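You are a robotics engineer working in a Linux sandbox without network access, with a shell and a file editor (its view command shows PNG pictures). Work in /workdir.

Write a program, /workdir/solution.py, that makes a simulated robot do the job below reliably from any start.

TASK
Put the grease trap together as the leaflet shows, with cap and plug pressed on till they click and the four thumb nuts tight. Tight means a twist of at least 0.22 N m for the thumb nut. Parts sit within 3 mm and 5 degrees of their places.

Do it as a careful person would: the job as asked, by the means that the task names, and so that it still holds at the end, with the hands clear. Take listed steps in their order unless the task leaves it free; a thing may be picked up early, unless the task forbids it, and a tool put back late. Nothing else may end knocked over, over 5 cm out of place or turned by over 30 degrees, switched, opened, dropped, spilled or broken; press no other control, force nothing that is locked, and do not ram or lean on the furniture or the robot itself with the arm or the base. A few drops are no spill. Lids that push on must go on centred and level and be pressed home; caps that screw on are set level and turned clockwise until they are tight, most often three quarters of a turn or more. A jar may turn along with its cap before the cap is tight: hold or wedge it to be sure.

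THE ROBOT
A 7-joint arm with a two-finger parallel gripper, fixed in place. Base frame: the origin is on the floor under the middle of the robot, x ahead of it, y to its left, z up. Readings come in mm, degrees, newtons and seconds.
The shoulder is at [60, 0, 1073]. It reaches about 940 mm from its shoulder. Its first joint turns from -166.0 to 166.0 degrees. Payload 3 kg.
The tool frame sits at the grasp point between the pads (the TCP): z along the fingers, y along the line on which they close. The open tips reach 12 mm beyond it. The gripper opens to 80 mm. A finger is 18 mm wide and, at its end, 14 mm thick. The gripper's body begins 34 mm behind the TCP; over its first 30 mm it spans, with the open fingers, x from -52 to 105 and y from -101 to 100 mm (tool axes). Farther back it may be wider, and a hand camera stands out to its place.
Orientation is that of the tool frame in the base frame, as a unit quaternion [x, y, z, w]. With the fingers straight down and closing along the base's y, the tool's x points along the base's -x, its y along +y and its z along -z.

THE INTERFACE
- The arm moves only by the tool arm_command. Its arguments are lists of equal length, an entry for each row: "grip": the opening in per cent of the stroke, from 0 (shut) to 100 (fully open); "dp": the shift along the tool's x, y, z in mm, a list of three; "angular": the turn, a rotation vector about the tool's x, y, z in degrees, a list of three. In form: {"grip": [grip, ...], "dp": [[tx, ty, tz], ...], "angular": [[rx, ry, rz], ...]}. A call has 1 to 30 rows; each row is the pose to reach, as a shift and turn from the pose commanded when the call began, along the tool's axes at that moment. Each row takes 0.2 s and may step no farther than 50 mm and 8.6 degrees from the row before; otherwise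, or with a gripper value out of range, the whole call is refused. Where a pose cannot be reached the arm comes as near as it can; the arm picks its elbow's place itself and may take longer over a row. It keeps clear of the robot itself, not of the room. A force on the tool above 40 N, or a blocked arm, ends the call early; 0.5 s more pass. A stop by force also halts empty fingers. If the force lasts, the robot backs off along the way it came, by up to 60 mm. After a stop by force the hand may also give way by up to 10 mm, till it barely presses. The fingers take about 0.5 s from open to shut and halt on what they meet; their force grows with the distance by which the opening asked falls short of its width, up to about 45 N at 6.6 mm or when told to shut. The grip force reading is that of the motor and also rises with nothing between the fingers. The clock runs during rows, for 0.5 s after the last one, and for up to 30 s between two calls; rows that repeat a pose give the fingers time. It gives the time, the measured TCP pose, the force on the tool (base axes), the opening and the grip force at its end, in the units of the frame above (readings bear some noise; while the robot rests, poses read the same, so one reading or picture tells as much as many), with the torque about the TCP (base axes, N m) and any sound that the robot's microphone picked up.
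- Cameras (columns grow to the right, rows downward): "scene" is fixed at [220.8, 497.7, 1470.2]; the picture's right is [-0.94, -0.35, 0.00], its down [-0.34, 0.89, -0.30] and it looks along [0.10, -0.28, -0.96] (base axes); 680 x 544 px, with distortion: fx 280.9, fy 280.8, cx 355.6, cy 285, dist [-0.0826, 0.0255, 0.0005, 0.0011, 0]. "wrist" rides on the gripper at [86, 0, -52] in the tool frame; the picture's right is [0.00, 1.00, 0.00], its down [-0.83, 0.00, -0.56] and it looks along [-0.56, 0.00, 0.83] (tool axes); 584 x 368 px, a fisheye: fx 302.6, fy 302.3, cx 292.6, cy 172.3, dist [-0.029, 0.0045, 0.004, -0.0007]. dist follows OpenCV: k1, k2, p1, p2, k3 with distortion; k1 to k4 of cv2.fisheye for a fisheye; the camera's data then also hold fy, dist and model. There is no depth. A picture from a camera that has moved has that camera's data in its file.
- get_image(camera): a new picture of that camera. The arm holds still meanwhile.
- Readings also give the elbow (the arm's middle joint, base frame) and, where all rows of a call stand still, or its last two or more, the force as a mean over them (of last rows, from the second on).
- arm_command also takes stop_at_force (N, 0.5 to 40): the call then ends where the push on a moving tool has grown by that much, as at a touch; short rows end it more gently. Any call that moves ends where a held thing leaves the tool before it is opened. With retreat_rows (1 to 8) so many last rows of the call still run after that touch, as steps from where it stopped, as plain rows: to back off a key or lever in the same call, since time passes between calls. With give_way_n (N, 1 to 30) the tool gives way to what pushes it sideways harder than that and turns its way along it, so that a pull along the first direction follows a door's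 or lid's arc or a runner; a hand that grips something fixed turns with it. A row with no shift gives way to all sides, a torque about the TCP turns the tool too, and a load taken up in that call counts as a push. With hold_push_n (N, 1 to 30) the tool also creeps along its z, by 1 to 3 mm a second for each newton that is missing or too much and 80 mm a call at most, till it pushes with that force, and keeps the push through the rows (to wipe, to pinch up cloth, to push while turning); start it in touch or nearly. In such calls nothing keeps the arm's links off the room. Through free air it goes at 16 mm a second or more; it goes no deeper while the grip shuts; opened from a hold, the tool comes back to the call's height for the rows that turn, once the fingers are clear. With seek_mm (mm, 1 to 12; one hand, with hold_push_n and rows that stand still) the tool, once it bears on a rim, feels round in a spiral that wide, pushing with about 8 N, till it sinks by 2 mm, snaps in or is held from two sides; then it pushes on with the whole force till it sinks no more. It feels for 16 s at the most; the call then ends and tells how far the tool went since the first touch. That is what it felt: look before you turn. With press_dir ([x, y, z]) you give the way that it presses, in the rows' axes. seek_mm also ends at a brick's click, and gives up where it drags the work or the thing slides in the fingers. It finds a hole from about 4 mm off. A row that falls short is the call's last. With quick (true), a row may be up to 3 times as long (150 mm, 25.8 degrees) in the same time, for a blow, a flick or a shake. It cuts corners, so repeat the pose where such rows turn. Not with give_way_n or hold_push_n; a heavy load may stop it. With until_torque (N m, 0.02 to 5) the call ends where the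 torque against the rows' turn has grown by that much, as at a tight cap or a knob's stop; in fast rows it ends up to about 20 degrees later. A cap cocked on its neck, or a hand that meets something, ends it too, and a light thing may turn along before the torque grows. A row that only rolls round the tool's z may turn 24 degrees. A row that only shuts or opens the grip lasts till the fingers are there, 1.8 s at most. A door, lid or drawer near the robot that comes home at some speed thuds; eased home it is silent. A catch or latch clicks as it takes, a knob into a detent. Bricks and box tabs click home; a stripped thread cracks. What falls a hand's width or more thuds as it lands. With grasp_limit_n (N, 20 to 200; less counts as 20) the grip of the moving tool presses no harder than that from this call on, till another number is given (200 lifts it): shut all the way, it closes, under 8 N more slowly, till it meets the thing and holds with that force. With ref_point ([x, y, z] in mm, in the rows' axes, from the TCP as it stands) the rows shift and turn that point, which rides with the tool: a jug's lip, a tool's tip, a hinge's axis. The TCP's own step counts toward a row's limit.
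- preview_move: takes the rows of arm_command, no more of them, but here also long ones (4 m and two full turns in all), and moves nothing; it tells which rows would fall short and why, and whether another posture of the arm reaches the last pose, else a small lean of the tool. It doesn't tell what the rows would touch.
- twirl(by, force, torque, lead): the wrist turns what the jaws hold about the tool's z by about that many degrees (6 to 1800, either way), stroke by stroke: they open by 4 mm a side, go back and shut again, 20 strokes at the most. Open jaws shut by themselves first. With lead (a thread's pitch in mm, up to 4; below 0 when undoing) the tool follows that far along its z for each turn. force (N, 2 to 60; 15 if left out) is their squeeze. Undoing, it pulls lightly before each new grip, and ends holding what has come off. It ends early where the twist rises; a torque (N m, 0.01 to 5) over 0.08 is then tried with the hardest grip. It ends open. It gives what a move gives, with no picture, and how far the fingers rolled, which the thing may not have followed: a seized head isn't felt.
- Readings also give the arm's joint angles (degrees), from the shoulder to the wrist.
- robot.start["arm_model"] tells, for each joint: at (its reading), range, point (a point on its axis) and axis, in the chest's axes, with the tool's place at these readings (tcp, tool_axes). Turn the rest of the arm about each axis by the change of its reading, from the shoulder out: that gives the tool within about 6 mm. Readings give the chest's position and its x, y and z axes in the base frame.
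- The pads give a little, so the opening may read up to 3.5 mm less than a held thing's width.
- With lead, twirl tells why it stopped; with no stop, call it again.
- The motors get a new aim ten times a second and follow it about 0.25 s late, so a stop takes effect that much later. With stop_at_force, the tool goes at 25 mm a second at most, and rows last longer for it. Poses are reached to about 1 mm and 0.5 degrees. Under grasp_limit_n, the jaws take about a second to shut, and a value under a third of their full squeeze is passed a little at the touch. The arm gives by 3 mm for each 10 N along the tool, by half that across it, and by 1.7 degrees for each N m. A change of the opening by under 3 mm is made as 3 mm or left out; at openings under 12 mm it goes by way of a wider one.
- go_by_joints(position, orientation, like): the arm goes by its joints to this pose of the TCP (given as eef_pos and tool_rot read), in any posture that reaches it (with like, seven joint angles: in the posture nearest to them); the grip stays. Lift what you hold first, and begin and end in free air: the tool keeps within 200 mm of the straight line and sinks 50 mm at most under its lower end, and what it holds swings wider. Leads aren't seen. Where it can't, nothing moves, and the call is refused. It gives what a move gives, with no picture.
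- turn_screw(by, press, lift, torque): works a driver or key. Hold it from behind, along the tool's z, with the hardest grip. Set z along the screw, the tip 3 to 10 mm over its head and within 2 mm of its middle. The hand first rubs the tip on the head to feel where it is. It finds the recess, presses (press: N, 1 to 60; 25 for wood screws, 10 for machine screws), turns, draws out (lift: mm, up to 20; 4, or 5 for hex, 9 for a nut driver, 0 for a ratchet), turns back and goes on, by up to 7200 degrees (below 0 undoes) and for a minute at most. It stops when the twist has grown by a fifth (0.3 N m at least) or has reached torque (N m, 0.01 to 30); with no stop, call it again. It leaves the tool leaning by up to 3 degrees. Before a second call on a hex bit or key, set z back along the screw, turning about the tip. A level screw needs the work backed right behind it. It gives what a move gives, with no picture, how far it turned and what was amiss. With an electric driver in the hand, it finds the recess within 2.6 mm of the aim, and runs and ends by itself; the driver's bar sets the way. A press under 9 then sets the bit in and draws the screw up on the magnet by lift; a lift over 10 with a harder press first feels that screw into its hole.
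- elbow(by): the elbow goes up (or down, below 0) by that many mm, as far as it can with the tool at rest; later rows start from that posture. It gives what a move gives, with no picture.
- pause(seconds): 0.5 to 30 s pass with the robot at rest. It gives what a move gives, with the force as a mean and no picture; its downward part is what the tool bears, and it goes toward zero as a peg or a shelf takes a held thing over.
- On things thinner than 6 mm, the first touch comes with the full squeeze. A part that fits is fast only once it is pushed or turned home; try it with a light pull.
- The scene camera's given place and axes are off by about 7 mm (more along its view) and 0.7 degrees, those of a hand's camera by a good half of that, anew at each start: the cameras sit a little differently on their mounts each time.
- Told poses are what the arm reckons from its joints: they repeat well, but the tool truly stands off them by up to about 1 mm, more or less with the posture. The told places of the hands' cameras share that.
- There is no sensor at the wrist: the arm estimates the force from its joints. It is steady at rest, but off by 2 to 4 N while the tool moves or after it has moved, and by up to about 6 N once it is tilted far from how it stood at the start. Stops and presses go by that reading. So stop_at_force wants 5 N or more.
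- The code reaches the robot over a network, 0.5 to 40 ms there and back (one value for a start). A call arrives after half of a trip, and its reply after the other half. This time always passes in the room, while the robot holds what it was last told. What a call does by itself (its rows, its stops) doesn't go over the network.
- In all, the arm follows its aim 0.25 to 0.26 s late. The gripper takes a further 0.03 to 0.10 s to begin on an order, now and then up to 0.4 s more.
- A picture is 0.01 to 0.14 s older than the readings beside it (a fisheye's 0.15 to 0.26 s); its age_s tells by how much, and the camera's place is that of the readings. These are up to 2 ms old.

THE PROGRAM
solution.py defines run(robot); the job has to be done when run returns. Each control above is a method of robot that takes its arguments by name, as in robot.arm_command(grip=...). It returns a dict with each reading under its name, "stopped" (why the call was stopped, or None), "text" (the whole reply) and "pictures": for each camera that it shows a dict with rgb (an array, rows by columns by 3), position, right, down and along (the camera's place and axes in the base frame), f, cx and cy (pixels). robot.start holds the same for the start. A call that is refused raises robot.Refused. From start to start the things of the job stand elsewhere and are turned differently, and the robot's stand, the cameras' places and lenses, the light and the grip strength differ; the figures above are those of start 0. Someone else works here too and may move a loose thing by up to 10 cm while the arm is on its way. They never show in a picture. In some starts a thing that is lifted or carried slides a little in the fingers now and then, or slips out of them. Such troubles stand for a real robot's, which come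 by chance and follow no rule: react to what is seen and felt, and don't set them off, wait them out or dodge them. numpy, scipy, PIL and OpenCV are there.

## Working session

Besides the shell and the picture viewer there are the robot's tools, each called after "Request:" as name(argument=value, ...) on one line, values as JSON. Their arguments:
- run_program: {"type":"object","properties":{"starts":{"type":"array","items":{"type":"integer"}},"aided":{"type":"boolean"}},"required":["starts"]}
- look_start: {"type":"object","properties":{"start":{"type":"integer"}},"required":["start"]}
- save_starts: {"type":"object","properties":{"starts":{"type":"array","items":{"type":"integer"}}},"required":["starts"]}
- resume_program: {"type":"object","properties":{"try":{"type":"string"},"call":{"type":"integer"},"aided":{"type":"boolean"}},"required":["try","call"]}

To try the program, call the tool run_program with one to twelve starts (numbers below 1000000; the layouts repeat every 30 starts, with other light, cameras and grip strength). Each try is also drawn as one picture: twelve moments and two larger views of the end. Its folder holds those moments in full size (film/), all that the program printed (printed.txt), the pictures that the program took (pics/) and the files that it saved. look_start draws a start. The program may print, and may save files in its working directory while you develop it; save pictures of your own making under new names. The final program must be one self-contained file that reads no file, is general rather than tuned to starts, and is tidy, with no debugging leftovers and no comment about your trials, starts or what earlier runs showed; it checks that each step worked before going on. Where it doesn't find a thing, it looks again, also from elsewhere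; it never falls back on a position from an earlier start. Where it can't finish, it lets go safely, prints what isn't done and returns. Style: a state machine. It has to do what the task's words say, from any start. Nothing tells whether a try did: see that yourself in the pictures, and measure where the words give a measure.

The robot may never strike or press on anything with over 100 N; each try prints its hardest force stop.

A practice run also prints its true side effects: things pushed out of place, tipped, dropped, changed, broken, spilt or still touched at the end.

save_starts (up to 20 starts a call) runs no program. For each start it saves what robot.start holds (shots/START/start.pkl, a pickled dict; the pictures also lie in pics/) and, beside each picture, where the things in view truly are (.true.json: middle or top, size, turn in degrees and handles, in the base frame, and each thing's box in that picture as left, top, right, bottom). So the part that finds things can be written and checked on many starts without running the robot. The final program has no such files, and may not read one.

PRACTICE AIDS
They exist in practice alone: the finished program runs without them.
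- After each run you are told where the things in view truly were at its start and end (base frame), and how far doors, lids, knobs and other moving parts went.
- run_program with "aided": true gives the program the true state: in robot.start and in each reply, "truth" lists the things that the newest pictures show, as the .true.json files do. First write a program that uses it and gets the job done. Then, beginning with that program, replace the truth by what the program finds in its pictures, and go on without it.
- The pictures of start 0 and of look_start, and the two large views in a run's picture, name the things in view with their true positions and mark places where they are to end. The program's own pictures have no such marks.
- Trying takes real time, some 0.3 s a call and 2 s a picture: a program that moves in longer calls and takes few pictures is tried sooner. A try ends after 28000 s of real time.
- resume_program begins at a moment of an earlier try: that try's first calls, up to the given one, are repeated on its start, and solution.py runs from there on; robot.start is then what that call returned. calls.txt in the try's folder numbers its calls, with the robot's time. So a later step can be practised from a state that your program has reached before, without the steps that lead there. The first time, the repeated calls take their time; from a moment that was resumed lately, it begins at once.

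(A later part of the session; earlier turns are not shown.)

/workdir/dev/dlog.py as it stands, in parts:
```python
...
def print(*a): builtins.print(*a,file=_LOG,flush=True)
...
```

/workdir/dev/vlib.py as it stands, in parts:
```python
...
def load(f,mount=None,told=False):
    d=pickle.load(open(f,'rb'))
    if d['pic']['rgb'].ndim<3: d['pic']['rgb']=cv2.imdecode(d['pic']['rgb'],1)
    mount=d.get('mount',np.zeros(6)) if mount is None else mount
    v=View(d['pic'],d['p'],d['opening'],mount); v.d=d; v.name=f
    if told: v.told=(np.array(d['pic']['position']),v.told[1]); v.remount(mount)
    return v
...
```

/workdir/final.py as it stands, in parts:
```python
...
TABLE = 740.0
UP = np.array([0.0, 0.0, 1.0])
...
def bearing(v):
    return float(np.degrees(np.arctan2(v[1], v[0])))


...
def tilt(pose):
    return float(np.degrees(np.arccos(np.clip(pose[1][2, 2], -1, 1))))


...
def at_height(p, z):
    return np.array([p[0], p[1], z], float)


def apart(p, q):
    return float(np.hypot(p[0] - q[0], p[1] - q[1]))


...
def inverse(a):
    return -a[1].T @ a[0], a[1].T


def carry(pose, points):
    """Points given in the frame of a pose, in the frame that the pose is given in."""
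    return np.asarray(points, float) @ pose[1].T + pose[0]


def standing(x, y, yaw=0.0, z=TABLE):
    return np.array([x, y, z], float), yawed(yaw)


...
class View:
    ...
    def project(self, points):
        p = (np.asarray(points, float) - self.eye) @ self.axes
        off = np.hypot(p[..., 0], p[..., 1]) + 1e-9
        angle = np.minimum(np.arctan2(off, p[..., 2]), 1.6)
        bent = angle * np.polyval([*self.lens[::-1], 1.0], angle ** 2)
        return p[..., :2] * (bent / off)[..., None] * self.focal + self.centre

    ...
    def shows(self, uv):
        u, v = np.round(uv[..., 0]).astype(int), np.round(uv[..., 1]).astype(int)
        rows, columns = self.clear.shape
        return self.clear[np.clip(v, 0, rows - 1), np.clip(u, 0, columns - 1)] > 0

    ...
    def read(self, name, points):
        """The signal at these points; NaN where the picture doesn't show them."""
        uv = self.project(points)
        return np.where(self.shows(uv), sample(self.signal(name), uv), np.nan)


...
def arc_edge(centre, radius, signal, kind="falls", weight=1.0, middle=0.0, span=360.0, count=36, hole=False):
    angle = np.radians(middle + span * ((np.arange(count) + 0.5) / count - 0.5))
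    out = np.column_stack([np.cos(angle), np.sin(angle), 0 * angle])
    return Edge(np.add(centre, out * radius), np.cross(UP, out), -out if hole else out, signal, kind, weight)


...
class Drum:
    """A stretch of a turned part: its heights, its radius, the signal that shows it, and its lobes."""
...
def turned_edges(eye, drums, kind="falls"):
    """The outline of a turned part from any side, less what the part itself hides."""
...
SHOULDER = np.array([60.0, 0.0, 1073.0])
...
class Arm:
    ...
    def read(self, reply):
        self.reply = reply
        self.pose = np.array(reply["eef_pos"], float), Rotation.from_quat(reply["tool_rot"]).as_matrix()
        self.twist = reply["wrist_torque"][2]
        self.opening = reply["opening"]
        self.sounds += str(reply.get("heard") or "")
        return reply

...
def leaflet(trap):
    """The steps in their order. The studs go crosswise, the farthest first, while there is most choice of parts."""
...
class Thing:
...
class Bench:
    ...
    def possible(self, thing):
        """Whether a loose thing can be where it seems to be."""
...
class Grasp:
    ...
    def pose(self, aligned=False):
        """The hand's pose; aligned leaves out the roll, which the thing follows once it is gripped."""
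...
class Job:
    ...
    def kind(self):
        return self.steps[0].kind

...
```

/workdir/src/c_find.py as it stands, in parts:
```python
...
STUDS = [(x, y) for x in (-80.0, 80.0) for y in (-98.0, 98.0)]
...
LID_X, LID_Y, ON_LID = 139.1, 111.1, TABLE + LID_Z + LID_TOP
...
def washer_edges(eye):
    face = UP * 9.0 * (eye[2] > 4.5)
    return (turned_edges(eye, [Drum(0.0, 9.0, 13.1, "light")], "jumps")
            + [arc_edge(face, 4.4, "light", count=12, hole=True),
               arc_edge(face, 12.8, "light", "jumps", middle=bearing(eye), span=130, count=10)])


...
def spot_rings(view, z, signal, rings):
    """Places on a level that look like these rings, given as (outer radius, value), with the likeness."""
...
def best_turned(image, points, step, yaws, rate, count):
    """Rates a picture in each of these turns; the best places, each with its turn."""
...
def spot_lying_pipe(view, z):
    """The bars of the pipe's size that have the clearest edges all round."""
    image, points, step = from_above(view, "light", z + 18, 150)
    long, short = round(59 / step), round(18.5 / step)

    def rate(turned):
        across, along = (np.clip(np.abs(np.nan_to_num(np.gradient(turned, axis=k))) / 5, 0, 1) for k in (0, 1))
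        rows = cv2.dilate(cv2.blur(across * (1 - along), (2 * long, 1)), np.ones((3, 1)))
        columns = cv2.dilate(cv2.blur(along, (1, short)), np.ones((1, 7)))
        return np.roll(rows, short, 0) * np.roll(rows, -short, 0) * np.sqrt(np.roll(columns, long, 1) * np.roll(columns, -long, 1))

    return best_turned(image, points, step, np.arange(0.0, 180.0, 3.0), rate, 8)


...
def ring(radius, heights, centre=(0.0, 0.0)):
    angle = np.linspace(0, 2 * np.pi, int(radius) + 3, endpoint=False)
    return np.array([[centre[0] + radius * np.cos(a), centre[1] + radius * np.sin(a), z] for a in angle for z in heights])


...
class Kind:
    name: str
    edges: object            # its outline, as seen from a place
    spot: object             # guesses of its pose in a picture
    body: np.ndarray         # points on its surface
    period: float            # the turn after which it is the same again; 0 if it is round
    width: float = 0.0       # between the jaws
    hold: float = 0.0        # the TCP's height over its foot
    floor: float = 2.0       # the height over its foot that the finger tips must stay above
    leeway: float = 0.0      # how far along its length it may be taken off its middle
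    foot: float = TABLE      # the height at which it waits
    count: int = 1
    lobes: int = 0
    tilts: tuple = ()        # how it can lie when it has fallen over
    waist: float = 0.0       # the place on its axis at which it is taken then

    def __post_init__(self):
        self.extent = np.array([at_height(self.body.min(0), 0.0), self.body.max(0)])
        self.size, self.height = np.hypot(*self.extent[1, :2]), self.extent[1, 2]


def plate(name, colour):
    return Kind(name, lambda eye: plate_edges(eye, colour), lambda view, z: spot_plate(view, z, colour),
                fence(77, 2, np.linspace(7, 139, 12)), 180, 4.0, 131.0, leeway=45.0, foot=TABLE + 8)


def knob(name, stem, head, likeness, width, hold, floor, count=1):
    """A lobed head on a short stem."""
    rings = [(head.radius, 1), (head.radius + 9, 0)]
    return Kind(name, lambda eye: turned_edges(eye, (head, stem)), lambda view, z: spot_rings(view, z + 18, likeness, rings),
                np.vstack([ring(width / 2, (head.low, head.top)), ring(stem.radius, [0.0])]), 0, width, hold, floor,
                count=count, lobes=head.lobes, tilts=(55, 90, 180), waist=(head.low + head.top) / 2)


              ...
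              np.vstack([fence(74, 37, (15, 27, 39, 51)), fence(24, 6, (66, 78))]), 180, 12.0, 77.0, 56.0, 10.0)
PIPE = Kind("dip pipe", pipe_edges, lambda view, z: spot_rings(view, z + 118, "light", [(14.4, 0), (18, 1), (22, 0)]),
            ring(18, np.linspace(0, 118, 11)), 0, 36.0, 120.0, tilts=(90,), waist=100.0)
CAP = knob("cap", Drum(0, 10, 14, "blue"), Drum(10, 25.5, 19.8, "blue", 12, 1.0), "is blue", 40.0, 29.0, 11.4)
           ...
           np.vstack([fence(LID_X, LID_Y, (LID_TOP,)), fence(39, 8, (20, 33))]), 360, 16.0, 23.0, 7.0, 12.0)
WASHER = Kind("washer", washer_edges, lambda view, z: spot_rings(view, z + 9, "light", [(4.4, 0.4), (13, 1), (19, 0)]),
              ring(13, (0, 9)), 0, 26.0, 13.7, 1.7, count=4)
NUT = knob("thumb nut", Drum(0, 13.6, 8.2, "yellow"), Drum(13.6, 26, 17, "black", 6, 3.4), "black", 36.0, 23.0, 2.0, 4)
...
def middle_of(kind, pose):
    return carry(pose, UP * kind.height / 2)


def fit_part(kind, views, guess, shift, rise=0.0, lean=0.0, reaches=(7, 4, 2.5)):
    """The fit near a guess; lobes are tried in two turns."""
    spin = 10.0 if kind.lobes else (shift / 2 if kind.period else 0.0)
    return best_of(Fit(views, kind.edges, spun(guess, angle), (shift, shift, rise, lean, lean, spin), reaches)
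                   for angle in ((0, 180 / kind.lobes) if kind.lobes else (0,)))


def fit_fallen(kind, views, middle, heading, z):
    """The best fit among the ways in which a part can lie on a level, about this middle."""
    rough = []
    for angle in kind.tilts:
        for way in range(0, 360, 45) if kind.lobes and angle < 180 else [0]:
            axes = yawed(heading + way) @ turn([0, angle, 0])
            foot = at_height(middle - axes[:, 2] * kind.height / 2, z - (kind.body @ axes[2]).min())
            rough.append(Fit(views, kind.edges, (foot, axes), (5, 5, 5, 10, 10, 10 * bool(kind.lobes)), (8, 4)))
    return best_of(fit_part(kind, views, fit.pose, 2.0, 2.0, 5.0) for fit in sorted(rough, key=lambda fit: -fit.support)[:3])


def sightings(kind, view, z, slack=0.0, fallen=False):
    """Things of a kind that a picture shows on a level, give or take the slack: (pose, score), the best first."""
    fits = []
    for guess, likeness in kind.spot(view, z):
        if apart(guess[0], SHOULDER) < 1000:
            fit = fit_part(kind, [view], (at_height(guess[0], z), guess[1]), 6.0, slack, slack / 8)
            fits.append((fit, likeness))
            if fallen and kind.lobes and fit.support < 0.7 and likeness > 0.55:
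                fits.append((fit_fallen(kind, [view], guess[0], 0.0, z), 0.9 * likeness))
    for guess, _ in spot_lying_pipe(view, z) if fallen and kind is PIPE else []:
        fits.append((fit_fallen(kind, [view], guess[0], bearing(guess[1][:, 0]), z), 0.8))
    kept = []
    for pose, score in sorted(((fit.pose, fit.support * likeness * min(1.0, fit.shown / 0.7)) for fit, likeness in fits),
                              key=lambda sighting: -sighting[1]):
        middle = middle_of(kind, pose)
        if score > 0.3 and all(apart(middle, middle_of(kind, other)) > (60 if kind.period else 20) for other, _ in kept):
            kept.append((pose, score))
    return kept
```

View /workdir/tmp/a.png

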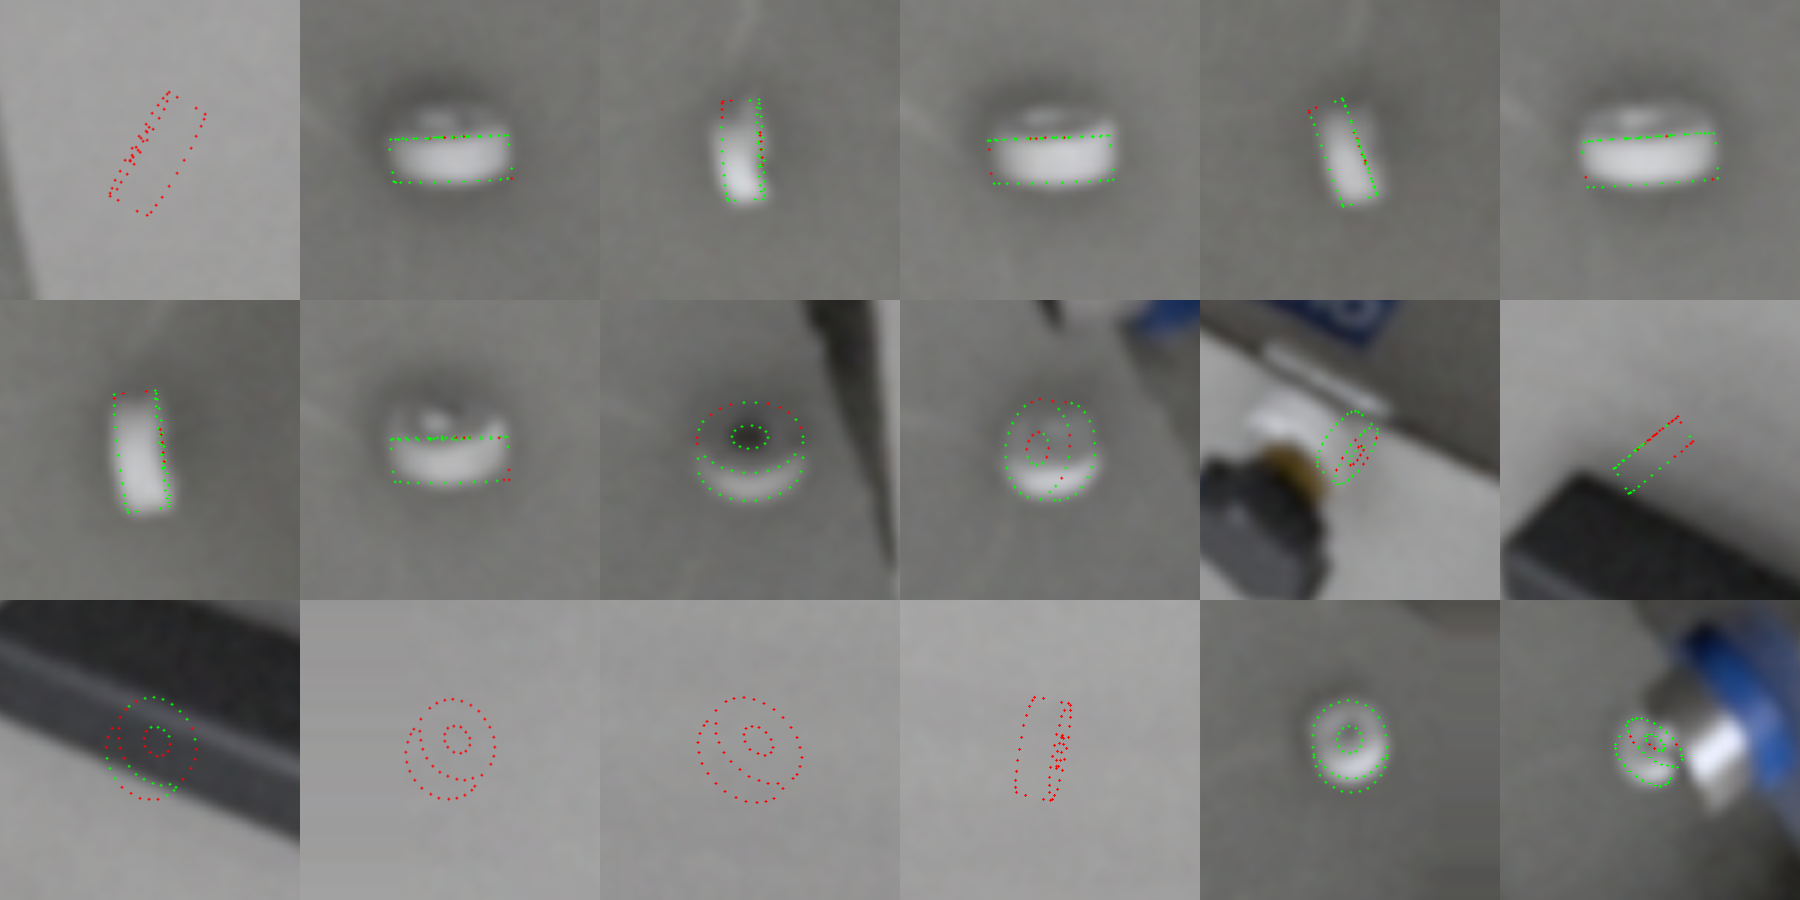

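```bash
cd /workdir && mkdir -p tmp/src_023 && cp src/* tmp/src_023/ && python3 - <<'EOF'
def edit(p,*pairs):
    s=open(p).read()
    for a,b in pairs:
        assert s.count(a)==1,(p,a,s.count(a))
        s=s.replace(a,b)
    open(p,'w').write(s)
edit('src/c_find.py',
('arc_edge(face, 12.8, "light", "jumps", middle','arc_edge(face, 12.8, "light", middle'),
('''    return best_turned(image, points, step, np.arange(0.0, 180.0, 3.0), rate, 8)
''','''    return best_turned(image, points, step, np.arange(0.0, 180.0, 3.0), rate, 8)
'''),
('''    tilts: tuple = ()        # how it can lie when it has fallen over
''','''    tilts: tuple = ()        # how it can lie when it has fallen over
    spot_fallen: object = None
'''),
('''    rings = [(head.radius, 1), (head.radius + 9, 0)]
    return Kind(name, lambda eye: turned_edges(eye, (head, stem)), lambda view, z: spot_rings(view, z + 18, likeness, rings),
                np.vstack([ring(width / 2, (head.low, head.top)), ring(stem.radius, [0.0])]), 0, width, hold, floor,
                count=count, lobes=head.lobes, tilts=(55, 90, 180), waist=(head.low + head.top) / 2)
''','''    spot = by_rings(18, likeness, (head.radius, 1), (head.radius + 9, 0))
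    return Kind(name, lambda eye: turned_edges(eye, (head, stem)), spot,
                np.vstack([ring(width / 2, (head.low, head.top)), ring(stem.radius, [0.0])]), 0, width, hold, floor,
                count=count, lobes=head.lobes, tilts=(55, 90, 180), spot_fallen=spot, waist=(head.low + head.top) / 2)
'''),
('''def plate(name, colour):''','''def by_rings(height, signal, *rings):
    return lambda view, z: spot_rings(view, z + height, signal, rings)


def plate(name, colour):'''),
('''PIPE = Kind("dip pipe", pipe_edges, lambda view, z: spot_rings(view, z + 118, "light", [(14.4, 0), (18, 1), (22, 0)]),
            ring(18, np.linspace(0, 118, 11)), 0, 36.0, 120.0, tilts=(90,), waist=100.0)''',
'''PIPE = Kind("dip pipe", pipe_edges, by_rings(118, "light", (14.4, 0), (18, 1), (22, 0)), ring(18, np.linspace(0, 118, 11)),
            0, 36.0, 120.0, tilts=(90,), spot_fallen=spot_lying_pipe, waist=100.0)'''),
('''WASHER = Kind("washer", washer_edges, lambda view, z: spot_rings(view, z + 9, "light", [(4.4, 0.4), (13, 1), (19, 0)]),
              ring(13, (0, 9)), 0, 26.0, 13.7, 1.7, count=4)''',
'''WASHER = Kind("washer", washer_edges, by_rings(9, "light", (4.4, 0.4), (13, 1), (19, 0)), ring(13, (0, 9)),
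              0, 26.0, 13.7, 1.7, count=4, tilts=(90,), spot_fallen=by_rings(20, "light", (9, 1), (19, 0)), waist=4.5)'''),
('''        for way in range(0, 360, 45) if kind.lobes and angle < 180 else [0]:''','''        for way in [0] if kind is PIPE or angle == 180 else range(0, 360, 45):'''),
('''    fits = []
    for guess, likeness in kind.spot(view, z):
        if apart(guess[0], SHOULDER) < 1000:
            fit = fit_part(kind, [view], (at_height(guess[0], z), guess[1]), 6.0, slack, slack / 8)
            fits.append((fit, likeness))
            if fallen and kind.lobes and fit.support < 0.7 and likeness > 0.55:
                fits.append((fit_fallen(kind, [view], guess[0], 0.0, z), 0.9 * likeness))
    for guess, _ in spot_lying_pipe(view, z) if fallen and kind is PIPE else []:
        fits.append((fit_fallen(kind, [view], guess[0], bearing(guess[1][:, 0]), z), 0.8))
''','''    fits = [(fit_part(kind, [view], (at_height(place, z), axes), 6.0, slack, slack / 8), likeness)
            for (place, axes), likeness in kind.spot(view, z) if apart(place, SHOULDER) < 1000]
    upright = [fit.pose[0] for fit, _ in fits if fit.support > 0.7]
    for (place, axes), likeness in kind.spot_fallen(view, z) if fallen and kind.tilts else []:
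        if likeness > 0.55 and apart(place, SHOULDER) < 1000 and all(apart(place, other) > 15 for other in upright):
            fits.append((fit_fallen(kind, [view], place, bearing(axes[:, 0]), z), min(0.9 * likeness, 0.8)))
'''))
EOF
cat > dev/w2.py <<'EOF'
exec(open('dev/vlib.py').read())
# two-view confirm on every pair of find views with a washer step: true washers and what the fits say
from multiprocessing import Pool
def job(a):
    f,g=a; v,w=load(f),load(g); out=[]
    for t in v.d['truth'] or []:
        if 'washer' not in t['name']: continue
        P=np.array(t['centre'],float)
        if not all(u.shows(u.project(P)) and np.linalg.norm(u.project(P)-[292,172])<130 for u in (v,w)): continue
        if not any(np.allclose(u['centre'],P,atol=2) for u in w.d['truth']): continue
        if P[2]>800 and min(apart(carry(inverse(v.d['trap']),P),s) for s in STUDS)<6: continue
        lv=ON_LID if P[2]>800 else TABLE
        a=fit_part(WASHER,[v,w],standing(P[0]+1,P[1]-1,z=lv),6.0); row=[a.support]
        for tl in ((90,),(20,)):
            WASHER.tilts=tl; b=fit_fallen(WASHER,[v,w],P+[1,-1,0],0.0,lv); row+=[b.support,tilt(b.pose),np.linalg.norm(middle_of(WASHER,b.pose)-P)]
        out.append((f[5:-4],t['tilt'],row))
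    return out
pairs=[]
for r in sorted(glob.glob('runs/023_*')):
    F=sorted(glob.glob(r+'/v*.pkl'))
    pairs+=[(a,b) for a,b in zip(F,F[1:]) if 'find' in a and 'find' in b and pickle.load(open(a,'rb'))['kind']=='washer']
with Pool(os.cpu_count()) as p: R=sum(p.map(job,pairs),[])
flat=[r for r in R if r[1]<5 or r[1]>175]; print(len(flat),'flat')
for n,t,row in R:
    if 5<=t<=175 or max(row[1],row[4])>row[0]+0.03: print(n,t,np.array(row))
EOF
nproc; time python3 dev/w2.py
```

```text
2
78 flat
023_start121/v068_find 0 [ 0.77  0.47 84.93  6.43  0.85 14.65  1.36]
023_start121/v077_find 0 [ 0.83  0.45 86.69 12.51  0.88  6.66  1.32]
023_start121/v077_find 0 [ 0.77  0.46 89.51  5.93  0.83 12.82  0.43]
023_start125/v065_find 0 [ 0.78  0.56 84.8   4.4   0.84 10.1   1.08]
023_start125/v065_find 0 [ 0.7   0.51 98.29 12.82  0.76 18.07  1.8 ]
023_start127/v052_find 0 [ 0.78  0.5  90.99  4.91  0.82  9.8   1.4 ]
023_start127/v062_find 0 [ 0.79  0.45 76.5   7.86  0.83 16.96  1.66]
023_start127/v067_find 0 [ 0.84  0.52 98.45  4.06  0.88 14.33  2.52]
023_start128/v070_find 0 [ 0.8   0.51 66.28  5.02  0.87 18.01  0.75]
023_start129/v054_find 0 [ 0.83  0.53 89.29  5.28  0.87 15.05  0.76]
023_start129/v059_find 0 [ 0.82  0.47 92.6   4.43  0.86 10.07  0.55]
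023_start129/v064_find 0 [ 0.79  0.53 72.42  7.18  0.83  2.41  0.62]
023_start129/v069_find 0 [  0.82   0.53 102.58   5.02   0.89  15.19   0.87]
023_start132/v052_find 0 [ 0.84  0.52 75.28  8.46  0.88 11.31  1.43]
023_start132/v057_find 0 [  0.82   0.46 106.95   1.91   0.88  14.83   0.91]
023_start132/v062_find 0 [ 0.82  0.5  77.55  1.64  0.89 13.85  0.93]
023_start132/v093_find 90 [ 0.24  0.57 72.94  3.11  0.43 17.37  6.25]
023_start132/v094_find 90 [ 0.31  0.49 74.77  2.32  0.47 55.71  3.52]
023_start132/v121_find 90 [ 0.34  0.55 76.74  1.71  0.52 53.03  1.67]
023_start132/v122_find 90 [ 0.29  0.55 92.77  1.16  0.44 55.37  3.55]
023_start132/v135_find 90 [ 0.25  0.58 87.51  0.81  0.45 59.36  3.81]
023_start132/v136_find 90 [ 0.26  0.57 92.59  0.53  0.48 25.63  4.97]
023_start132/v137_find 90 [ 0.33  0.58 87.64  1.09  0.46 16.27  5.88]
023_start132/v170_find 90 [  0.23   0.56 101.58   1.9    0.52  19.68   7.31]
023_start132/v171_find 90 [ 0.27  0.63 87.6   0.55  0.47 58.96  3.78]
023_start132/v172_find 90 [ 0.34  0.58 92.96  1.74  0.53 32.91  4.49]
023_start132/v173_find 90 [ 0.34  0.6  85.76  2.54  0.51 25.89  4.32]
023_start133/v064_find 0 [ 0.78  0.47 94.5   5.81  0.86 14.57  1.57]
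023_start133/v064_find 0 [ 0.78  0.5  88.06  3.05  0.85 10.87  1.92]
023_start133/v064_find 0 [ 0.79  0.46 81.45  7.02  0.83 14.21  1.56]
023_start133/v069_find 0 [  0.93   0.52 100.18   3.01   0.97  10.28   1.35]
023_start133/v069_find 0 [ 0.76  0.47 89.5   6.8   0.81 16.12  2.39]
023_start133/v074_find 0 [ 0.76  0.46 92.19  8.    0.81  9.15  1.39]
023_start133/v079_find 0 [ 0.78  0.5  89.67  5.91  0.83 11.87  2.11]
023_start138/v058_find 0 [ 0.73  0.52 75.5   5.18  0.77 18.55  1.57]
023_start139/v065_find 0 [ 0.79  0.5  99.39  5.82  0.88 13.22  2.5 ]
023_start139/v065_find 0 [ 0.77  0.5  87.65 11.33  0.82 17.67  2.09]
023_start139/v070_find 0 [ 0.79  0.49 89.34  5.78  0.83 12.86  1.09]
023_start139/v070_find 0 [  0.8    0.48 101.84  11.75   0.85  11.36   0.72]
023_start139/v075_find 0 [  0.76   0.63 108.62   6.1    0.81   3.94   1.88]
023_start139/v075_find 0 [ 0.82  0.51 86.38  4.93  0.86 12.27  1.71]
023_start142/v075_find 0 [ 0.79  0.49 88.91  5.85  0.83  7.04  0.43]
023_start143/v052_find 0 [  0.77   0.5  101.62   5.94   0.82  11.4    1.42]
023_start143/v062_find 0 [  0.8    0.51 102.01   5.15   0.84  10.55   1.53]
023_start143/v067_find 20 [ 0.72  0.5  85.82  1.22  0.84 18.13  1.34]
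023_start143/v068_find 20 [ 0.7   0.54 84.37  6.65  0.85 16.93  1.34]
023_start143/v069_find 20 [  0.66   0.51 100.09   5.75   0.87  20.27   0.8 ]
023_start143/v070_find 20 [  0.64   0.56 114.76   3.14   0.88  23.78   0.9 ]
023_start143/v073_find 0 [ 0.88  0.51 85.07  3.07  0.94  9.94  1.48]
023_start143/v073_find 20 [  0.63   0.56 111.41   1.3    0.91  22.13   0.73]
023_start143/v076_find 20 [ 0.65  0.55 98.29  1.93  0.9  19.55  1.5 ]
023_start143/v079_find 0 [ 0.8   0.48 75.95  2.21  0.84 11.34  0.94]
023_start143/v079_find 20 [ 0.67  0.63 64.97  3.28  0.84 18.81  1.5 ]
023_start143/v084_find 20 [ 0.7   0.6  63.91  3.39  0.88 21.95  2.2 ]
023_start143/v087_find 20 [  0.64   0.5  113.53   2.88   0.9   21.62   0.92]
023_start143/v090_find 20 [ 0.61  0.54 97.74  2.83  0.91 20.39  1.24]
023_start143/v093_find 20 [ 0.6   0.48 97.24  3.2   0.93 20.54  1.35]
023_start143/v109_find 20 [  0.71   0.57 114.58   3.41   0.87  20.53   2.15]
023_start143/v112_find 20 [  0.67   0.57 112.16   1.22   0.92  21.31   1.23]
023_start143/v149_find 179 [ 0.78  0.51 84.38  8.35  0.84  0.84  0.85]
023_start143/v159_find 180 [ 0.79  0.56 95.2   7.46  0.84  0.66  0.52]
023_start143/v191_find 180 [ 0.78  0.62 95.6   8.78  0.86  1.21  0.89]
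023_start146/v060_find 0 [ 0.73  0.49 76.08  7.22  0.78 17.26  2.32]
023_start146/v070_find 0 [ 0.77  0.53 76.04  5.15  0.84  8.12  1.32]
023_start146/v075_find 0 [  0.8    0.51 102.67   8.69   0.85  12.73   1.13]
real	0m24.455s
user	0m43.997s
sys	0m1.097s
```

```bash
cd /workdir && cat > dev/w3.py <<'EOF'
exec(open('dev/vlib.py').read())
from multiprocessing import Pool
mode=sys.argv[1]
if mode!='0':
    def we(eye):
        face = UP * 9.0 * (eye[2] > 4.5); side=abs(eye[2]-4.5)<0.7*np.hypot(*eye[:2])
        E=turned_edges(eye, [Drum(0.0, 9.0, 13.1, "light")], "jumps")
        if mode=='1' or not side: return E+[arc_edge(face, 4.4, "light", count=12, hole=True), arc_edge(face, 12.8, "light",'jumps' if mode=='1' else 'falls', middle=bearing(eye), span=130, count=10)]
        return E+[arc_edge(face, 12.8, "dark", middle=bearing(eye), span=130, count=10)]
    WASHER.edges=we
def job(a):
    f,g=a; v,w=load(f),load(g); out=[]
    b=Bench(trap=v.d['trap']); b.done=leaflet(b.trap)[:8]
    T=[t for t in v.d['truth'] or [] if 'washer' in t['name']]
    for pose,score in sightings(WASHER,v,TABLE,fallen=True):
        th=Thing(WASHER,pose)
        if not th.fallen or not b.possible(th) or not w.shows(w.project(th.middle)): continue
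        real=[t['tilt'] for t in T if np.linalg.norm(th.middle-t['centre'])<15]
        o=fit_fallen(WASHER,[v,w],th.middle,bearing(pose[1][:,2]),TABLE)
        out.append((f[5:-4],real,score,o.support,tilt(o.pose),th.middle))
    return out
pairs=[]
for r in sorted(glob.glob('runs/023_*')):
    F=sorted(glob.glob(r+'/v*.pkl'))
    pairs+=[(a,b) for a,b in zip(F,F[1:]) if 'find' in a and 'find' in b and pickle.load(open(a,'rb'))['kind']=='washer']
with Pool(os.cpu_count()) as p: R=sum(p.map(job,pairs),[])
real=np.array([r[2:5] for r in R if r[1]==[90]]); ph=np.array([r[2:5] for r in R if not r[1]])
print(len(pairs),'pairs; real',len(real),'score',np.percentile(real[:,0],[0,50,100]),'sup',np.percentile(real[:,1],[0,25,50,100]),'tilt',np.percentile(real[:,2],[0,50,100]))
print('phantoms',len(ph),'score',np.percentile(ph[:,0],[50,90,100]),'sup',np.percentile(ph[:,1],[50,90,97,100]))
for r in R:
    if r[1]!=[90] and r[3]>0.55: print(r[0],r[1],np.array(r[2:5]),r[5])
EOF
for m in 0 1 2; do python3 dev/w3.py $m; done
```

```text
151 pairs; real 27 score [0.3  0.36 0.5 ] sup [0.44 0.51 0.55 0.63] tilt [ 72.78  83.27 107.71]
phantoms 133 score [0.35 0.41 0.46] sup [0.54 0.62 0.67 0.79]
023_start121/v073_find [] [ 0.34  0.57 83.12] [755.27 255.24 753.31]
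023_start121/v077_find [] [ 0.31  0.58 96.  ] [711.18 570.43 753.07]
023_start128/v055_find [] [ 0.44  0.58 80.17] [652.63 166.51 757.28]
023_start129/v054_find [] [  0.38   0.64 118.51] [ 771.45 -272.7   752.28]
023_start132/v052_find [] [ 0.32  0.55 86.61] [499.53 678.21 749.91]
023_start132/v091_find [] [ 0.39  0.62 63.36] [819.27 396.24 752.47]
023_start132/v091_find [] [ 0.32  0.56 75.78] [766.8  334.23 752.18]
023_start132/v093_find [] [ 0.41  0.55 71.86] [820.65 396.03 752.06]
023_start132/v093_find [] [  0.3    0.56 102.4 ] [792.87 361.27 751.08]
023_start132/v094_find [] [  0.33   0.68 109.9 ] [936.46 294.   751.27]
023_start132/v116_find [] [ 0.36  0.58 90.77] [824.77 400.04 753.57]
023_start132/v117_find [] [  0.34   0.61 119.28] [817.93 396.32 751.2 ]
023_start132/v119_find [] [ 0.34  0.64 56.12] [821.34 394.95 752.16]
023_start132/v119_find [] [  0.3    0.59 117.58] [793.44 363.39 751.38]
023_start132/v120_find [] [ 0.34  0.71 56.56] [937.59 304.28 757.11]
023_start132/v121_find [] [ 0.38  0.56 74.09] [816.92 395.45 750.34]
023_start132/v121_find [] [ 0.32  0.59 81.83] [766.47 333.9  753.45]
023_start132/v136_find [] [ 0.38  0.62 93.02] [941.55 285.63 752.59]
023_start132/v144_find [] [  0.37   0.62 122.48] [819.75 396.34 751.79]
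023_start132/v144_find [] [ 0.31  0.6  76.8 ] [767.82 331.72 750.51]
023_start132/v167_find [] [ 0.44  0.55 88.13] [828.29 394.63 757.22]
023_start132/v167_find [] [  0.41   0.67 123.1 ] [939.1  306.5  753.69]
023_start132/v168_find [] [  0.43   0.64 119.98] [817.81 396.08 751.45]
023_start132/v168_find [] [ 0.33  0.62 64.82] [796.04 366.   750.86]
023_start138/v062_find [] [  0.39   0.57 105.44] [725.79 555.92 751.26]
023_start138/v100_find [] [ 0.37  0.57 69.63] [703.64 547.24 750.04]
023_start138/v103_find [] [ 0.41  0.58 91.59] [716.41 550.36 753.49]
023_start138/v104_find [] [  0.39   0.56 115.93] [707.07 552.85 752.59]
023_start138/v106_find [] [ 0.38  0.56 73.03] [708.66 551.93 751.04]
023_start138/v129_find [] [ 0.33  0.58 98.14] [345.45  -9.4  755.96]
023_start138/v129_find [] [ 0.32  0.62 75.51] [-309.76 -231.15  750.05]
023_start138/v131_find [] [ 0.36  0.67 80.71] [-305.67 -233.55  754.35]
023_start138/v131_find [] [  0.34   0.61 100.33] [356.4   -9.23 755.89]
023_start138/v133_find [] [ 0.34  0.57 98.83] [346.31  -9.14 756.04]
023_start138/v133_find [] [ 0.31  0.79 84.43] [-295.84 -235.87  750.55]
023_start138/v134_find [] [ 0.32  0.59 81.41] [346.93  -9.29 755.76]
023_start138/v135_find [] [ 0.35  0.59 80.26] [347.09  -9.96 755.62]
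023_start138/v137_find [] [  0.34   0.6  101.23] [-481.47 -191.76  752.09]
023_start138/v143_find [] [ 0.31  0.64 79.23] [711.3  547.38 752.7 ]
023_start138/v171_find [] [ 0.38  0.55 94.18] [831.04 469.19 756.57]
023_start143/v057_find [] [ 0.36  0.55 87.27] [763.46 193.78 751.99]
023_start143/v057_find [] [  0.35   0.62 105.74] [ 792.81 -112.3   758.61]
023_start143/v057_find [] [ 0.34  0.56 66.31] [ 853.27 -101.73  761.06]
023_start143/v057_find [] [  0.32   0.6  111.16] [ 747.09 -136.18  756.5 ]
023_start143/v068_find [] [ 0.36  0.58 99.93] [873.4  105.98 754.05]
023_start143/v073_find [] [ 0.45  0.63 92.71] [872.87  96.39 748.93]
023_start143/v073_find [] [ 0.3   0.6  51.93] [924.35 -56.19 753.59]
023_start143/v084_find [] [ 0.36  0.61 76.84] [877.29 107.23 750.97]
023_start143/v087_find [] [ 0.43  0.62 92.65] [873.67  95.18 750.48]
023_start143/v093_find [] [ 0.33  0.59 64.95] [954.16 -40.96 758.74]
023_start143/v093_find [] [ 0.32  0.61 92.85] [876.24 -90.13 757.72]
023_start143/v109_find [] [  0.34   0.58 102.65] [875.35 106.73 753.41]
023_start143/v143_find [] [ 0.4   0.55 92.94] [756.16 195.56 753.05]
023_start143/v143_find [] [ 0.34  0.56 83.54] [875.37 111.82 752.92]
023_start143/v169_find [] [ 0.41  0.58 97.83] [ 861.54 -101.1   754.85]
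023_start143/v207_find [] [ 0.37  0.66 99.18] [ 806.   -104.53  755.71]
023_start143/v210_find [] [  0.37   0.55 101.21] [746.23 193.72 750.66]
023_start146/v065_find [] [ 0.37  0.59 84.1 ] [574.86 455.69 752.84]
151 pairs; real 32 score [0.37 0.46 0.52] sup [0.62 0.68 0.69 0.79] tilt [ 73.95  86.14 106.17]
phantoms 184 score [0.36 0.43 0.48] sup [0.55 0.64 0.68 0.82]
023_start121/v073_find [] [ 0.36  0.6  92.22] [754.64 258.07 750.66]
023_start121/v077_find [] [ 0.32  0.6  99.06] [710.81 570.52 753.05]
023_start121/v082_find [] [ 0.4   0.55 89.36] [708.18 576.05 752.73]
023_start125/v055_find [] [ 0.38  0.57 73.27] [790.56  97.07 760.39]
023_start125/v060_find [] [ 0.45  0.62 90.24] [781.24 425.86 751.29]
023_start125/v065_find [] [ 0.42  0.68 75.85] [-128.91  699.77  751.44]
023_start128/v055_find [] [ 0.43  0.59 78.92] [647.41 165.4  755.91]
023_start128/v060_find [] [ 0.33  0.56 85.78] [648.   168.56 753.6 ]
023_start129/v054_find [] [ 0.37  0.56 90.41] [808.89 201.84 751.9 ]
023_start132/v052_find [] [ 0.43  0.56 89.59] [498.34 675.94 751.08]
023_start132/v067_find [] [ 0.36  0.59 87.95] [838.17 395.33 752.77]
023_start132/v091_find [] [ 0.41  0.65 60.83] [820.33 396.82 753.01]
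023_start132/v091_find [] [  0.31   0.63 108.28] [767.67 331.63 751.43]
023_start132/v093_find [] [ 0.41  0.57 64.4 ] [820.9  395.82 752.92]
023_start132/v093_find [] [ 0.34  0.56 79.79] [798.03 366.61 752.98]
023_start132/v094_find [] [  0.33   0.7  110.72] [937.21 292.67 751.63]
023_start132/v116_find [] [  0.36   0.64 112.2 ] [984.89 129.72 755.27]
023_start132/v117_find [] [ 0.43  0.61 76.97] [988.53 128.19 752.28]
023_start132/v117_find [] [ 0.42  0.61 60.45] [819.91 397.82 752.71]
023_start132/v119_find [] [ 0.41  0.7  56.4 ] [820.26 395.07 752.39]
023_start132/v119_find [] [ 0.33  0.62 62.29] [791.73 364.87 752.2 ]
023_start132/v119_find [] [ 0.32  0.64 69.93] [769.58 331.65 750.3 ]
023_start132/v120_find [] [  0.35   0.57 103.71] [832.51  68.95 755.27]
023_start132/v121_find [] [ 0.39  0.61 70.27] [816.93 395.37 750.31]
023_start132/v121_find [] [  0.35   0.59 101.56] [795.12 366.9  751.75]
023_start132/v121_find [] [  0.33   0.58 100.86] [765.58 335.67 753.93]
023_start132/v136_find [] [ 0.4   0.68 96.16] [945.98 286.63 751.86]
023_start132/v136_find [] [ 0.4   0.67 88.67] [917.19 251.55 753.01]
023_start132/v138_find [] [  0.38   0.63 135.08] [661.32 633.85 753.86]
023_start132/v139_find [] [ 0.39  0.55 74.04] [828.3  396.16 753.52]
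023_start132/v139_find [] [ 0.37  0.59 92.08] [938.8  306.37 752.9 ]
023_start132/v142_find [] [ 0.43  0.57 71.36] [888.11 223.18 752.5 ]
023_start132/v142_find [] [ 0.35  0.55 93.22] [940.41 285.17 752.25]
023_start132/v142_find [] [  0.34   0.55 106.52] [914.15 253.58 751.92]
023_start132/v143_find [] [  0.32   0.67 120.86] [935.9  304.24 754.01]
023_start132/v144_find [] [  0.38   0.67 122.57] [820.7  396.43 752.06]
023_start132/v144_find [] [  0.33   0.6  101.84] [767.89 331.58 750.46]
023_start132/v144_find [] [  0.32   0.64 117.63] [798.08 366.65 752.65]
023_start132/v167_find [] [  0.41   0.66 124.03] [939.09 306.55 753.69]
023_start132/v168_find [] [  0.48   0.64 122.82] [819.79 397.77 752.93]
023_start132/v168_find [] [ 0.34  0.64 65.59] [794.16 366.3  751.19]
023_start132/v170_find [] [  0.44   0.56 101.23] [820.04 395.7  753.46]
023_start132/v170_find [] [ 0.31  0.59 78.93] [766.77 331.74 750.9 ]
023_start132/v170_find [] [ 0.31  0.58 78.65] [792.43 363.21 751.01]
023_start132/v175_find [] [  0.32   0.67 122.22] [935.64 299.98 752.99]
023_start138/v062_find [] [ 0.4   0.59 88.03] [724.87 556.68 751.5 ]
023_start138/v099_find [] [ 0.34  0.61 90.65] [825.64 462.47 752.04]
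023_start138/v100_find [] [  0.47   0.57 101.75] [708.78 549.71 754.94]
023_start138/v102_find [] [ 0.37  0.55 90.58] [704.01 547.39 753.69]
023_start138/v103_find [] [ 0.33  0.57 89.69] [825.63 464.16 751.4 ]
023_start138/v104_find [] [ 0.44  0.6  69.05] [707.92 551.39 754.21]
023_start138/v106_find [] [  0.44   0.64 111.25] [709.53 550.18 752.59]
023_start138/v129_find [] [  0.33   0.61 107.27] [-308.38 -231.51  750.65]
023_start138/v131_find [] [ 0.44  0.6  87.18] [-352.64   59.86  753.99]
023_start138/v131_find [] [ 0.36  0.68 91.92] [-305.67 -233.55  754.35]
023_start138/v131_find [] [  0.35   0.6  100.41] [355.91  -9.48 755.94]
023_start138/v133_find [] [ 0.35  0.67 90.95] [-356.93   49.92  750.8 ]
023_start138/v133_find [] [ 0.31  0.82 80.66] [-296.08 -235.78  750.67]
023_start138/v133_find [] [  0.31   0.57 100.32] [345.92  -9.41 756.31]
023_start138/v134_find [] [ 0.39  0.67 87.4 ] [-357.11   49.76  750.24]
023_start138/v134_find [] [  0.31   0.61 101.97] [345.98  -9.28 756.32]
023_start138/v135_find [] [  0.34   0.63 101.59] [346.77  -9.6  756.19]
023_start138/v135_find [] [ 0.33  0.63 86.73] [-356.38   50.49  750.76]
023_start138/v135_find [] [ 0.3   0.62 70.5 ] [-309.5  -229.18  749.72]
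023_start138/v137_find [] [ 0.43  0.7  88.78] [-473.06 -192.78  750.7 ]
023_start138/v139_find [] [ 0.34  0.62 99.42] [710.93 548.21 752.1 ]
023_start138/v140_find [] [ 0.37  0.57 70.73] [702.65 549.8  752.18]
023_start138/v140_find [] [ 0.31  0.6  84.45] [681.87 516.65 749.05]
023_start138/v143_find [] [  0.32   0.61 102.75] [711.31 547.39 752.82]
023_start138/v169_find [] [ 0.41  0.58 70.92] [715.12 549.1  756.87]
023_start138/v170_find [] [ 0.43  0.56 61.69] [709.7  552.63 752.32]
023_start138/v171_find [] [ 0.37  0.61 89.97] [831.07 469.26 756.59]
023_start138/v175_find [] [ 0.35  0.72 93.97] [-293.31  921.37  750.6 ]
023_start139/v065_find [] [  0.31   0.57 119.51] [-147.07  870.3   749.29]
023_start142/v065_find [] [ 0.35  0.59 92.53] [735.91 371.46 752.57]
023_start143/v052_find [] [ 0.33  0.61 87.5 ] [839.38 -97.76 756.77]
023_start143/v057_find [] [ 0.37  0.57 44.01] [ 956.67 -100.91  752.51]
023_start143/v068_find [] [ 0.38  0.6  81.5 ] [875.38 106.15 752.33]
023_start143/v070_find [] [ 0.38  0.66 71.74] [876.04 100.62 751.86]
023_start143/v073_find [] [ 0.42  0.56 91.76] [826.62  23.81 753.29]
023_start143/v079_find [] [ 0.46  0.59 99.08] [879.76 107.72 751.39]
023_start143/v084_find [] [ 0.36  0.64 76.88] [877.32 107.4  750.7 ]
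023_start143/v087_find [] [  0.42   0.61 108.73] [826.36  26.23 752.13]
023_start143/v109_find [] [  0.43   0.61 102.56] [875.26 107.05 752.46]
023_start143/v112_find [] [ 0.43  0.59 89.68] [873.94  91.8  751.26]
023_start143/v143_find [] [ 0.38  0.62 88.27] [756.48 196.05 752.37]
023_start143/v169_find [] [ 0.46  0.63 94.29] [861.29 -96.96 751.96]
023_start143/v169_find [] [  0.37   0.63 103.37] [ 963.59 -101.78  751.76]
023_start143/v170_find [] [ 0.43  0.64 88.84] [894.68 -96.34 751.82]
023_start143/v207_find [] [ 0.4   0.66 93.54] [ 806.21 -103.56  756.9 ]
023_start146/v065_find [] [ 0.39  0.63 82.71] [574.91 455.79 752.76]
023_start146/v065_find [] [ 0.3   0.59 82.91] [695.78 371.25 752.17]
023_start146/v070_find [] [  0.34   0.57 124.76] [273.33 835.12 756.12]
151 pairs; real 32 score [0.39 0.53 0.65] sup [0.68 0.76 0.8  0.94] tilt [ 75.86  93.24 106.01]
phantoms 184 score [0.36 0.42 0.49] sup [0.55 0.65 0.74 0.81]
023_start121/v073_find [] [ 0.39  0.61 97.82] [753.84 255.62 749.82]
023_start121/v082_find [] [ 0.32  0.55 87.18] [749.72 433.99 749.62]
023_start125/v060_find [] [ 0.34  0.59 86.96] [785.49 422.91 752.33]
023_start125/v065_find [] [  0.45   0.75 106.11] [-130.42  702.49  749.72]
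023_start128/v055_find [] [ 0.39  0.63 89.42] [621.23 475.   751.03]
023_start128/v055_find [] [ 0.39  0.58 78.51] [648.41 170.26 755.34]
023_start128/v060_find [] [  0.39   0.62 116.78] [822.41 180.63 759.97]
023_start128/v060_find [] [ 0.35  0.57 88.83] [614.46 472.31 749.95]
023_start129/v054_find [] [ 0.4   0.56 86.45] [811.31 198.44 752.32]
023_start132/v052_find [] [ 0.47  0.61 90.14] [498.57 676.09 751.57]
023_start132/v057_find [] [ 0.39  0.58 89.21] [675.28 408.59 751.38]
023_start132/v062_find [] [ 0.4   0.56 76.  ] [827.    61.79 756.25]
023_start132/v062_find [] [ 0.32  0.66 85.83] [932.97 302.3  750.45]
023_start132/v062_find [] [ 0.3   0.67 54.91] [999.25  75.07 759.3 ]
023_start132/v067_find [] [ 0.39  0.58 91.99] [839.74 397.84 751.45]
023_start132/v091_find [] [ 0.35  0.61 93.77] [769.2 333.3 753.5]
023_start132/v093_find [] [ 0.4   0.56 97.33] [820.87 396.28 751.95]
023_start132/v093_find [] [ 0.33  0.63 80.63] [794.7  365.31 750.94]
023_start132/v116_find [] [ 0.39  0.66 74.66] [985.   129.78 755.21]
023_start132/v116_find [] [ 0.37  0.59 81.77] [820.28 392.72 751.18]
023_start132/v117_find [] [ 0.49  0.67 75.95] [988.55 128.18 752.28]
023_start132/v117_find [] [  0.41   0.67 109.25] [766.74 331.96 749.92]
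023_start132/v119_find [] [ 0.42  0.55 58.64] [820.33 395.91 751.79]
023_start132/v119_find [] [  0.33   0.59 103.12] [770.14 335.08 753.44]
023_start132/v120_find [] [  0.42   0.59 107.8 ] [983.96 129.15 754.4 ]
023_start132/v120_find [] [ 0.39  0.64 91.31] [817.81 388.06 749.44]
023_start132/v120_find [] [  0.35   0.75 120.92] [893.56  81.54 753.11]
023_start132/v120_find [] [ 0.32  0.63 76.44] [832.8   69.   754.98]
023_start132/v121_find [] [  0.37   0.58 101.94] [816.34 393.82 748.63]
023_start132/v136_find [] [ 0.42  0.73 82.14] [942.02 285.06 751.57]
023_start132/v136_find [] [ 0.4   0.64 93.97] [915.56 257.22 745.86]
023_start132/v142_find [] [  0.31   0.6  104.56] [913.18 253.93 751.87]
023_start132/v144_find [] [ 0.39  0.64 89.23] [767.72 330.25 750.12]
023_start132/v167_find [] [ 0.42  0.55 75.95] [984.81 129.29 754.37]
023_start132/v167_find [] [ 0.31  0.55 85.39] [819.4  392.18 752.56]
023_start132/v168_find [] [ 0.42  0.56 72.38] [819.32 395.84 751.41]
023_start132/v168_find [] [ 0.39  0.64 74.86] [767.63 334.84 752.64]
023_start132/v168_find [] [ 0.38  0.61 82.28] [794.   366.28 750.73]
023_start132/v170_find [] [ 0.4   0.69 89.81] [767.41 332.7  750.46]
023_start132/v170_find [] [ 0.37  0.57 96.49] [817.8  393.91 752.46]
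023_start132/v170_find [] [ 0.34  0.57 72.44] [525.87 710.48 758.11]
023_start132/v175_find [] [ 0.31  0.56 99.37] [937.53 299.89 750.6 ]
023_start138/v062_find [] [ 0.42  0.61 88.35] [724.57 556.83 751.31]
023_start138/v102_find [] [  0.36   0.67 104.37] [703.92 549.26 751.76]
023_start138/v103_find [] [  0.32   0.59 110.29] [707.61 542.52 754.75]
023_start138/v104_find [] [ 0.34  0.72 76.87] [702.83 551.32 751.22]
023_start138/v106_find [] [ 0.41  0.61 86.88] [709.   550.91 751.14]
023_start138/v129_find [] [ 0.38  0.59 83.03] [-312.64 -229.26  748.91]
023_start138/v129_find [] [ 0.33  0.63 78.59] [345.45  -9.4  755.96]
023_start138/v129_find [] [ 0.31  0.59 87.94] [-356.77   48.62  750.26]
023_start138/v131_find [] [ 0.36  0.71 92.93] [-305.67 -233.55  754.35]
023_start138/v131_find [] [  0.34   0.61 100.33] [356.4   -9.23 755.89]
023_start138/v132_find [] [ 0.39  0.57 98.92] [-305.4  -229.59  749.29]
023_start138/v133_find [] [ 0.34  0.57 98.83] [346.31  -9.14 756.04]
023_start138/v133_find [] [ 0.31  0.79 84.43] [-295.84 -235.87  750.55]
023_start138/v134_find [] [ 0.35  0.6  92.83] [-357.05   49.8   750.24]
023_start138/v134_find [] [ 0.32  0.59 81.41] [346.93  -9.29 755.76]
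023_start138/v135_find [] [ 0.35  0.59 80.26] [347.09  -9.96 755.62]
023_start138/v135_find [] [ 0.33  0.65 82.18] [-311.96 -227.25  749.76]
023_start138/v135_find [] [ 0.3   0.62 38.55] [-356.65   50.31  750.22]
023_start138/v137_find [] [ 0.48  0.81 90.65] [-472.68 -192.11  749.44]
023_start138/v139_find [] [ 0.33  0.55 86.1 ] [707.68 545.42 751.86]
023_start138/v140_find [] [ 0.32  0.57 79.45] [704.58 549.63 749.87]
023_start138/v140_find [] [ 0.31  0.56 84.79] [677.64 517.41 752.78]
023_start138/v169_find [] [ 0.37  0.57 69.24] [707.37 543.56 753.86]
023_start138/v170_find [] [  0.39   0.59 102.96] [703.62 553.26 751.17]
023_start138/v171_find [] [ 0.31  0.55 81.45] [829.35 460.81 752.05]
023_start138/v175_find [] [  0.4    0.8  100.35] [-291.86  920.22  752.29]
023_start142/v065_find [] [ 0.35  0.6  91.86] [735.91 371.46 752.57]
023_start143/v057_find [] [ 0.39  0.56 81.18] [897.38 -96.01 749.78]
023_start143/v057_find [] [ 0.38  0.59 93.91] [763.88 195.33 752.37]
023_start143/v068_find [] [ 0.32  0.59 89.42] [874.85 102.15 752.07]
023_start143/v073_find [] [  0.49   0.6  106.24] [825.3   23.69 751.57]
023_start143/v073_find [] [ 0.41  0.55 87.19] [870.95  93.17 747.61]
023_start143/v073_find [] [ 0.4   0.61 85.64] [853.23  67.93 748.14]
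023_start143/v073_find [] [ 0.3   0.57 54.5 ] [924.35 -56.19 753.59]
023_start143/v079_find [] [  0.36   0.56 104.35] [878.3  103.84 752.01]
023_start143/v087_find [] [ 0.41  0.69 71.09] [827.48  25.95 752.86]
023_start143/v087_find [] [ 0.38  0.6  90.54] [870.24  93.2  747.88]
023_start143/v087_find [] [  0.35   0.63 128.88] [931.7  -59.57 763.23]
023_start143/v093_find [] [ 0.34  0.58 96.9 ] [960.06 -37.   752.64]
023_start143/v093_find [] [ 0.31  0.63 64.16] [ 814.55 -220.26  750.96]
023_start143/v109_find [] [  0.37   0.61 100.1 ] [876.29 102.15 753.07]
023_start143/v112_find [] [  0.43   0.67 108.86] [827.87  25.58 751.49]
023_start143/v112_find [] [ 0.39  0.62 87.05] [852.34  61.35 752.06]
023_start143/v112_find [] [  0.35   0.64 110.33] [871.7   92.66 747.68]
023_start143/v112_find [] [  0.33   0.63 127.74] [930.69 -62.   763.39]
023_start143/v143_find [] [ 0.46  0.57 68.13] [ 965.12 -104.26  751.25]
023_start143/v169_find [] [  0.42   0.59 103.25] [ 964.63 -102.32  750.42]
023_start143/v170_find [] [ 0.37  0.63 93.04] [ 900.66 -102.14  752.43]
023_start143/v170_find [] [ 0.31  0.77 83.92] [697.89 127.87 749.1 ]
023_start143/v208_find [] [  0.41   0.6  110.61] [ 966.96 -105.42  750.95]
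023_start143/v208_find [] [  0.36   0.64 105.55] [ 895.93 -100.65  750.98]
023_start146/v065_find [] [ 0.35  0.58 94.6 ] [574.8  455.83 753.51]
```

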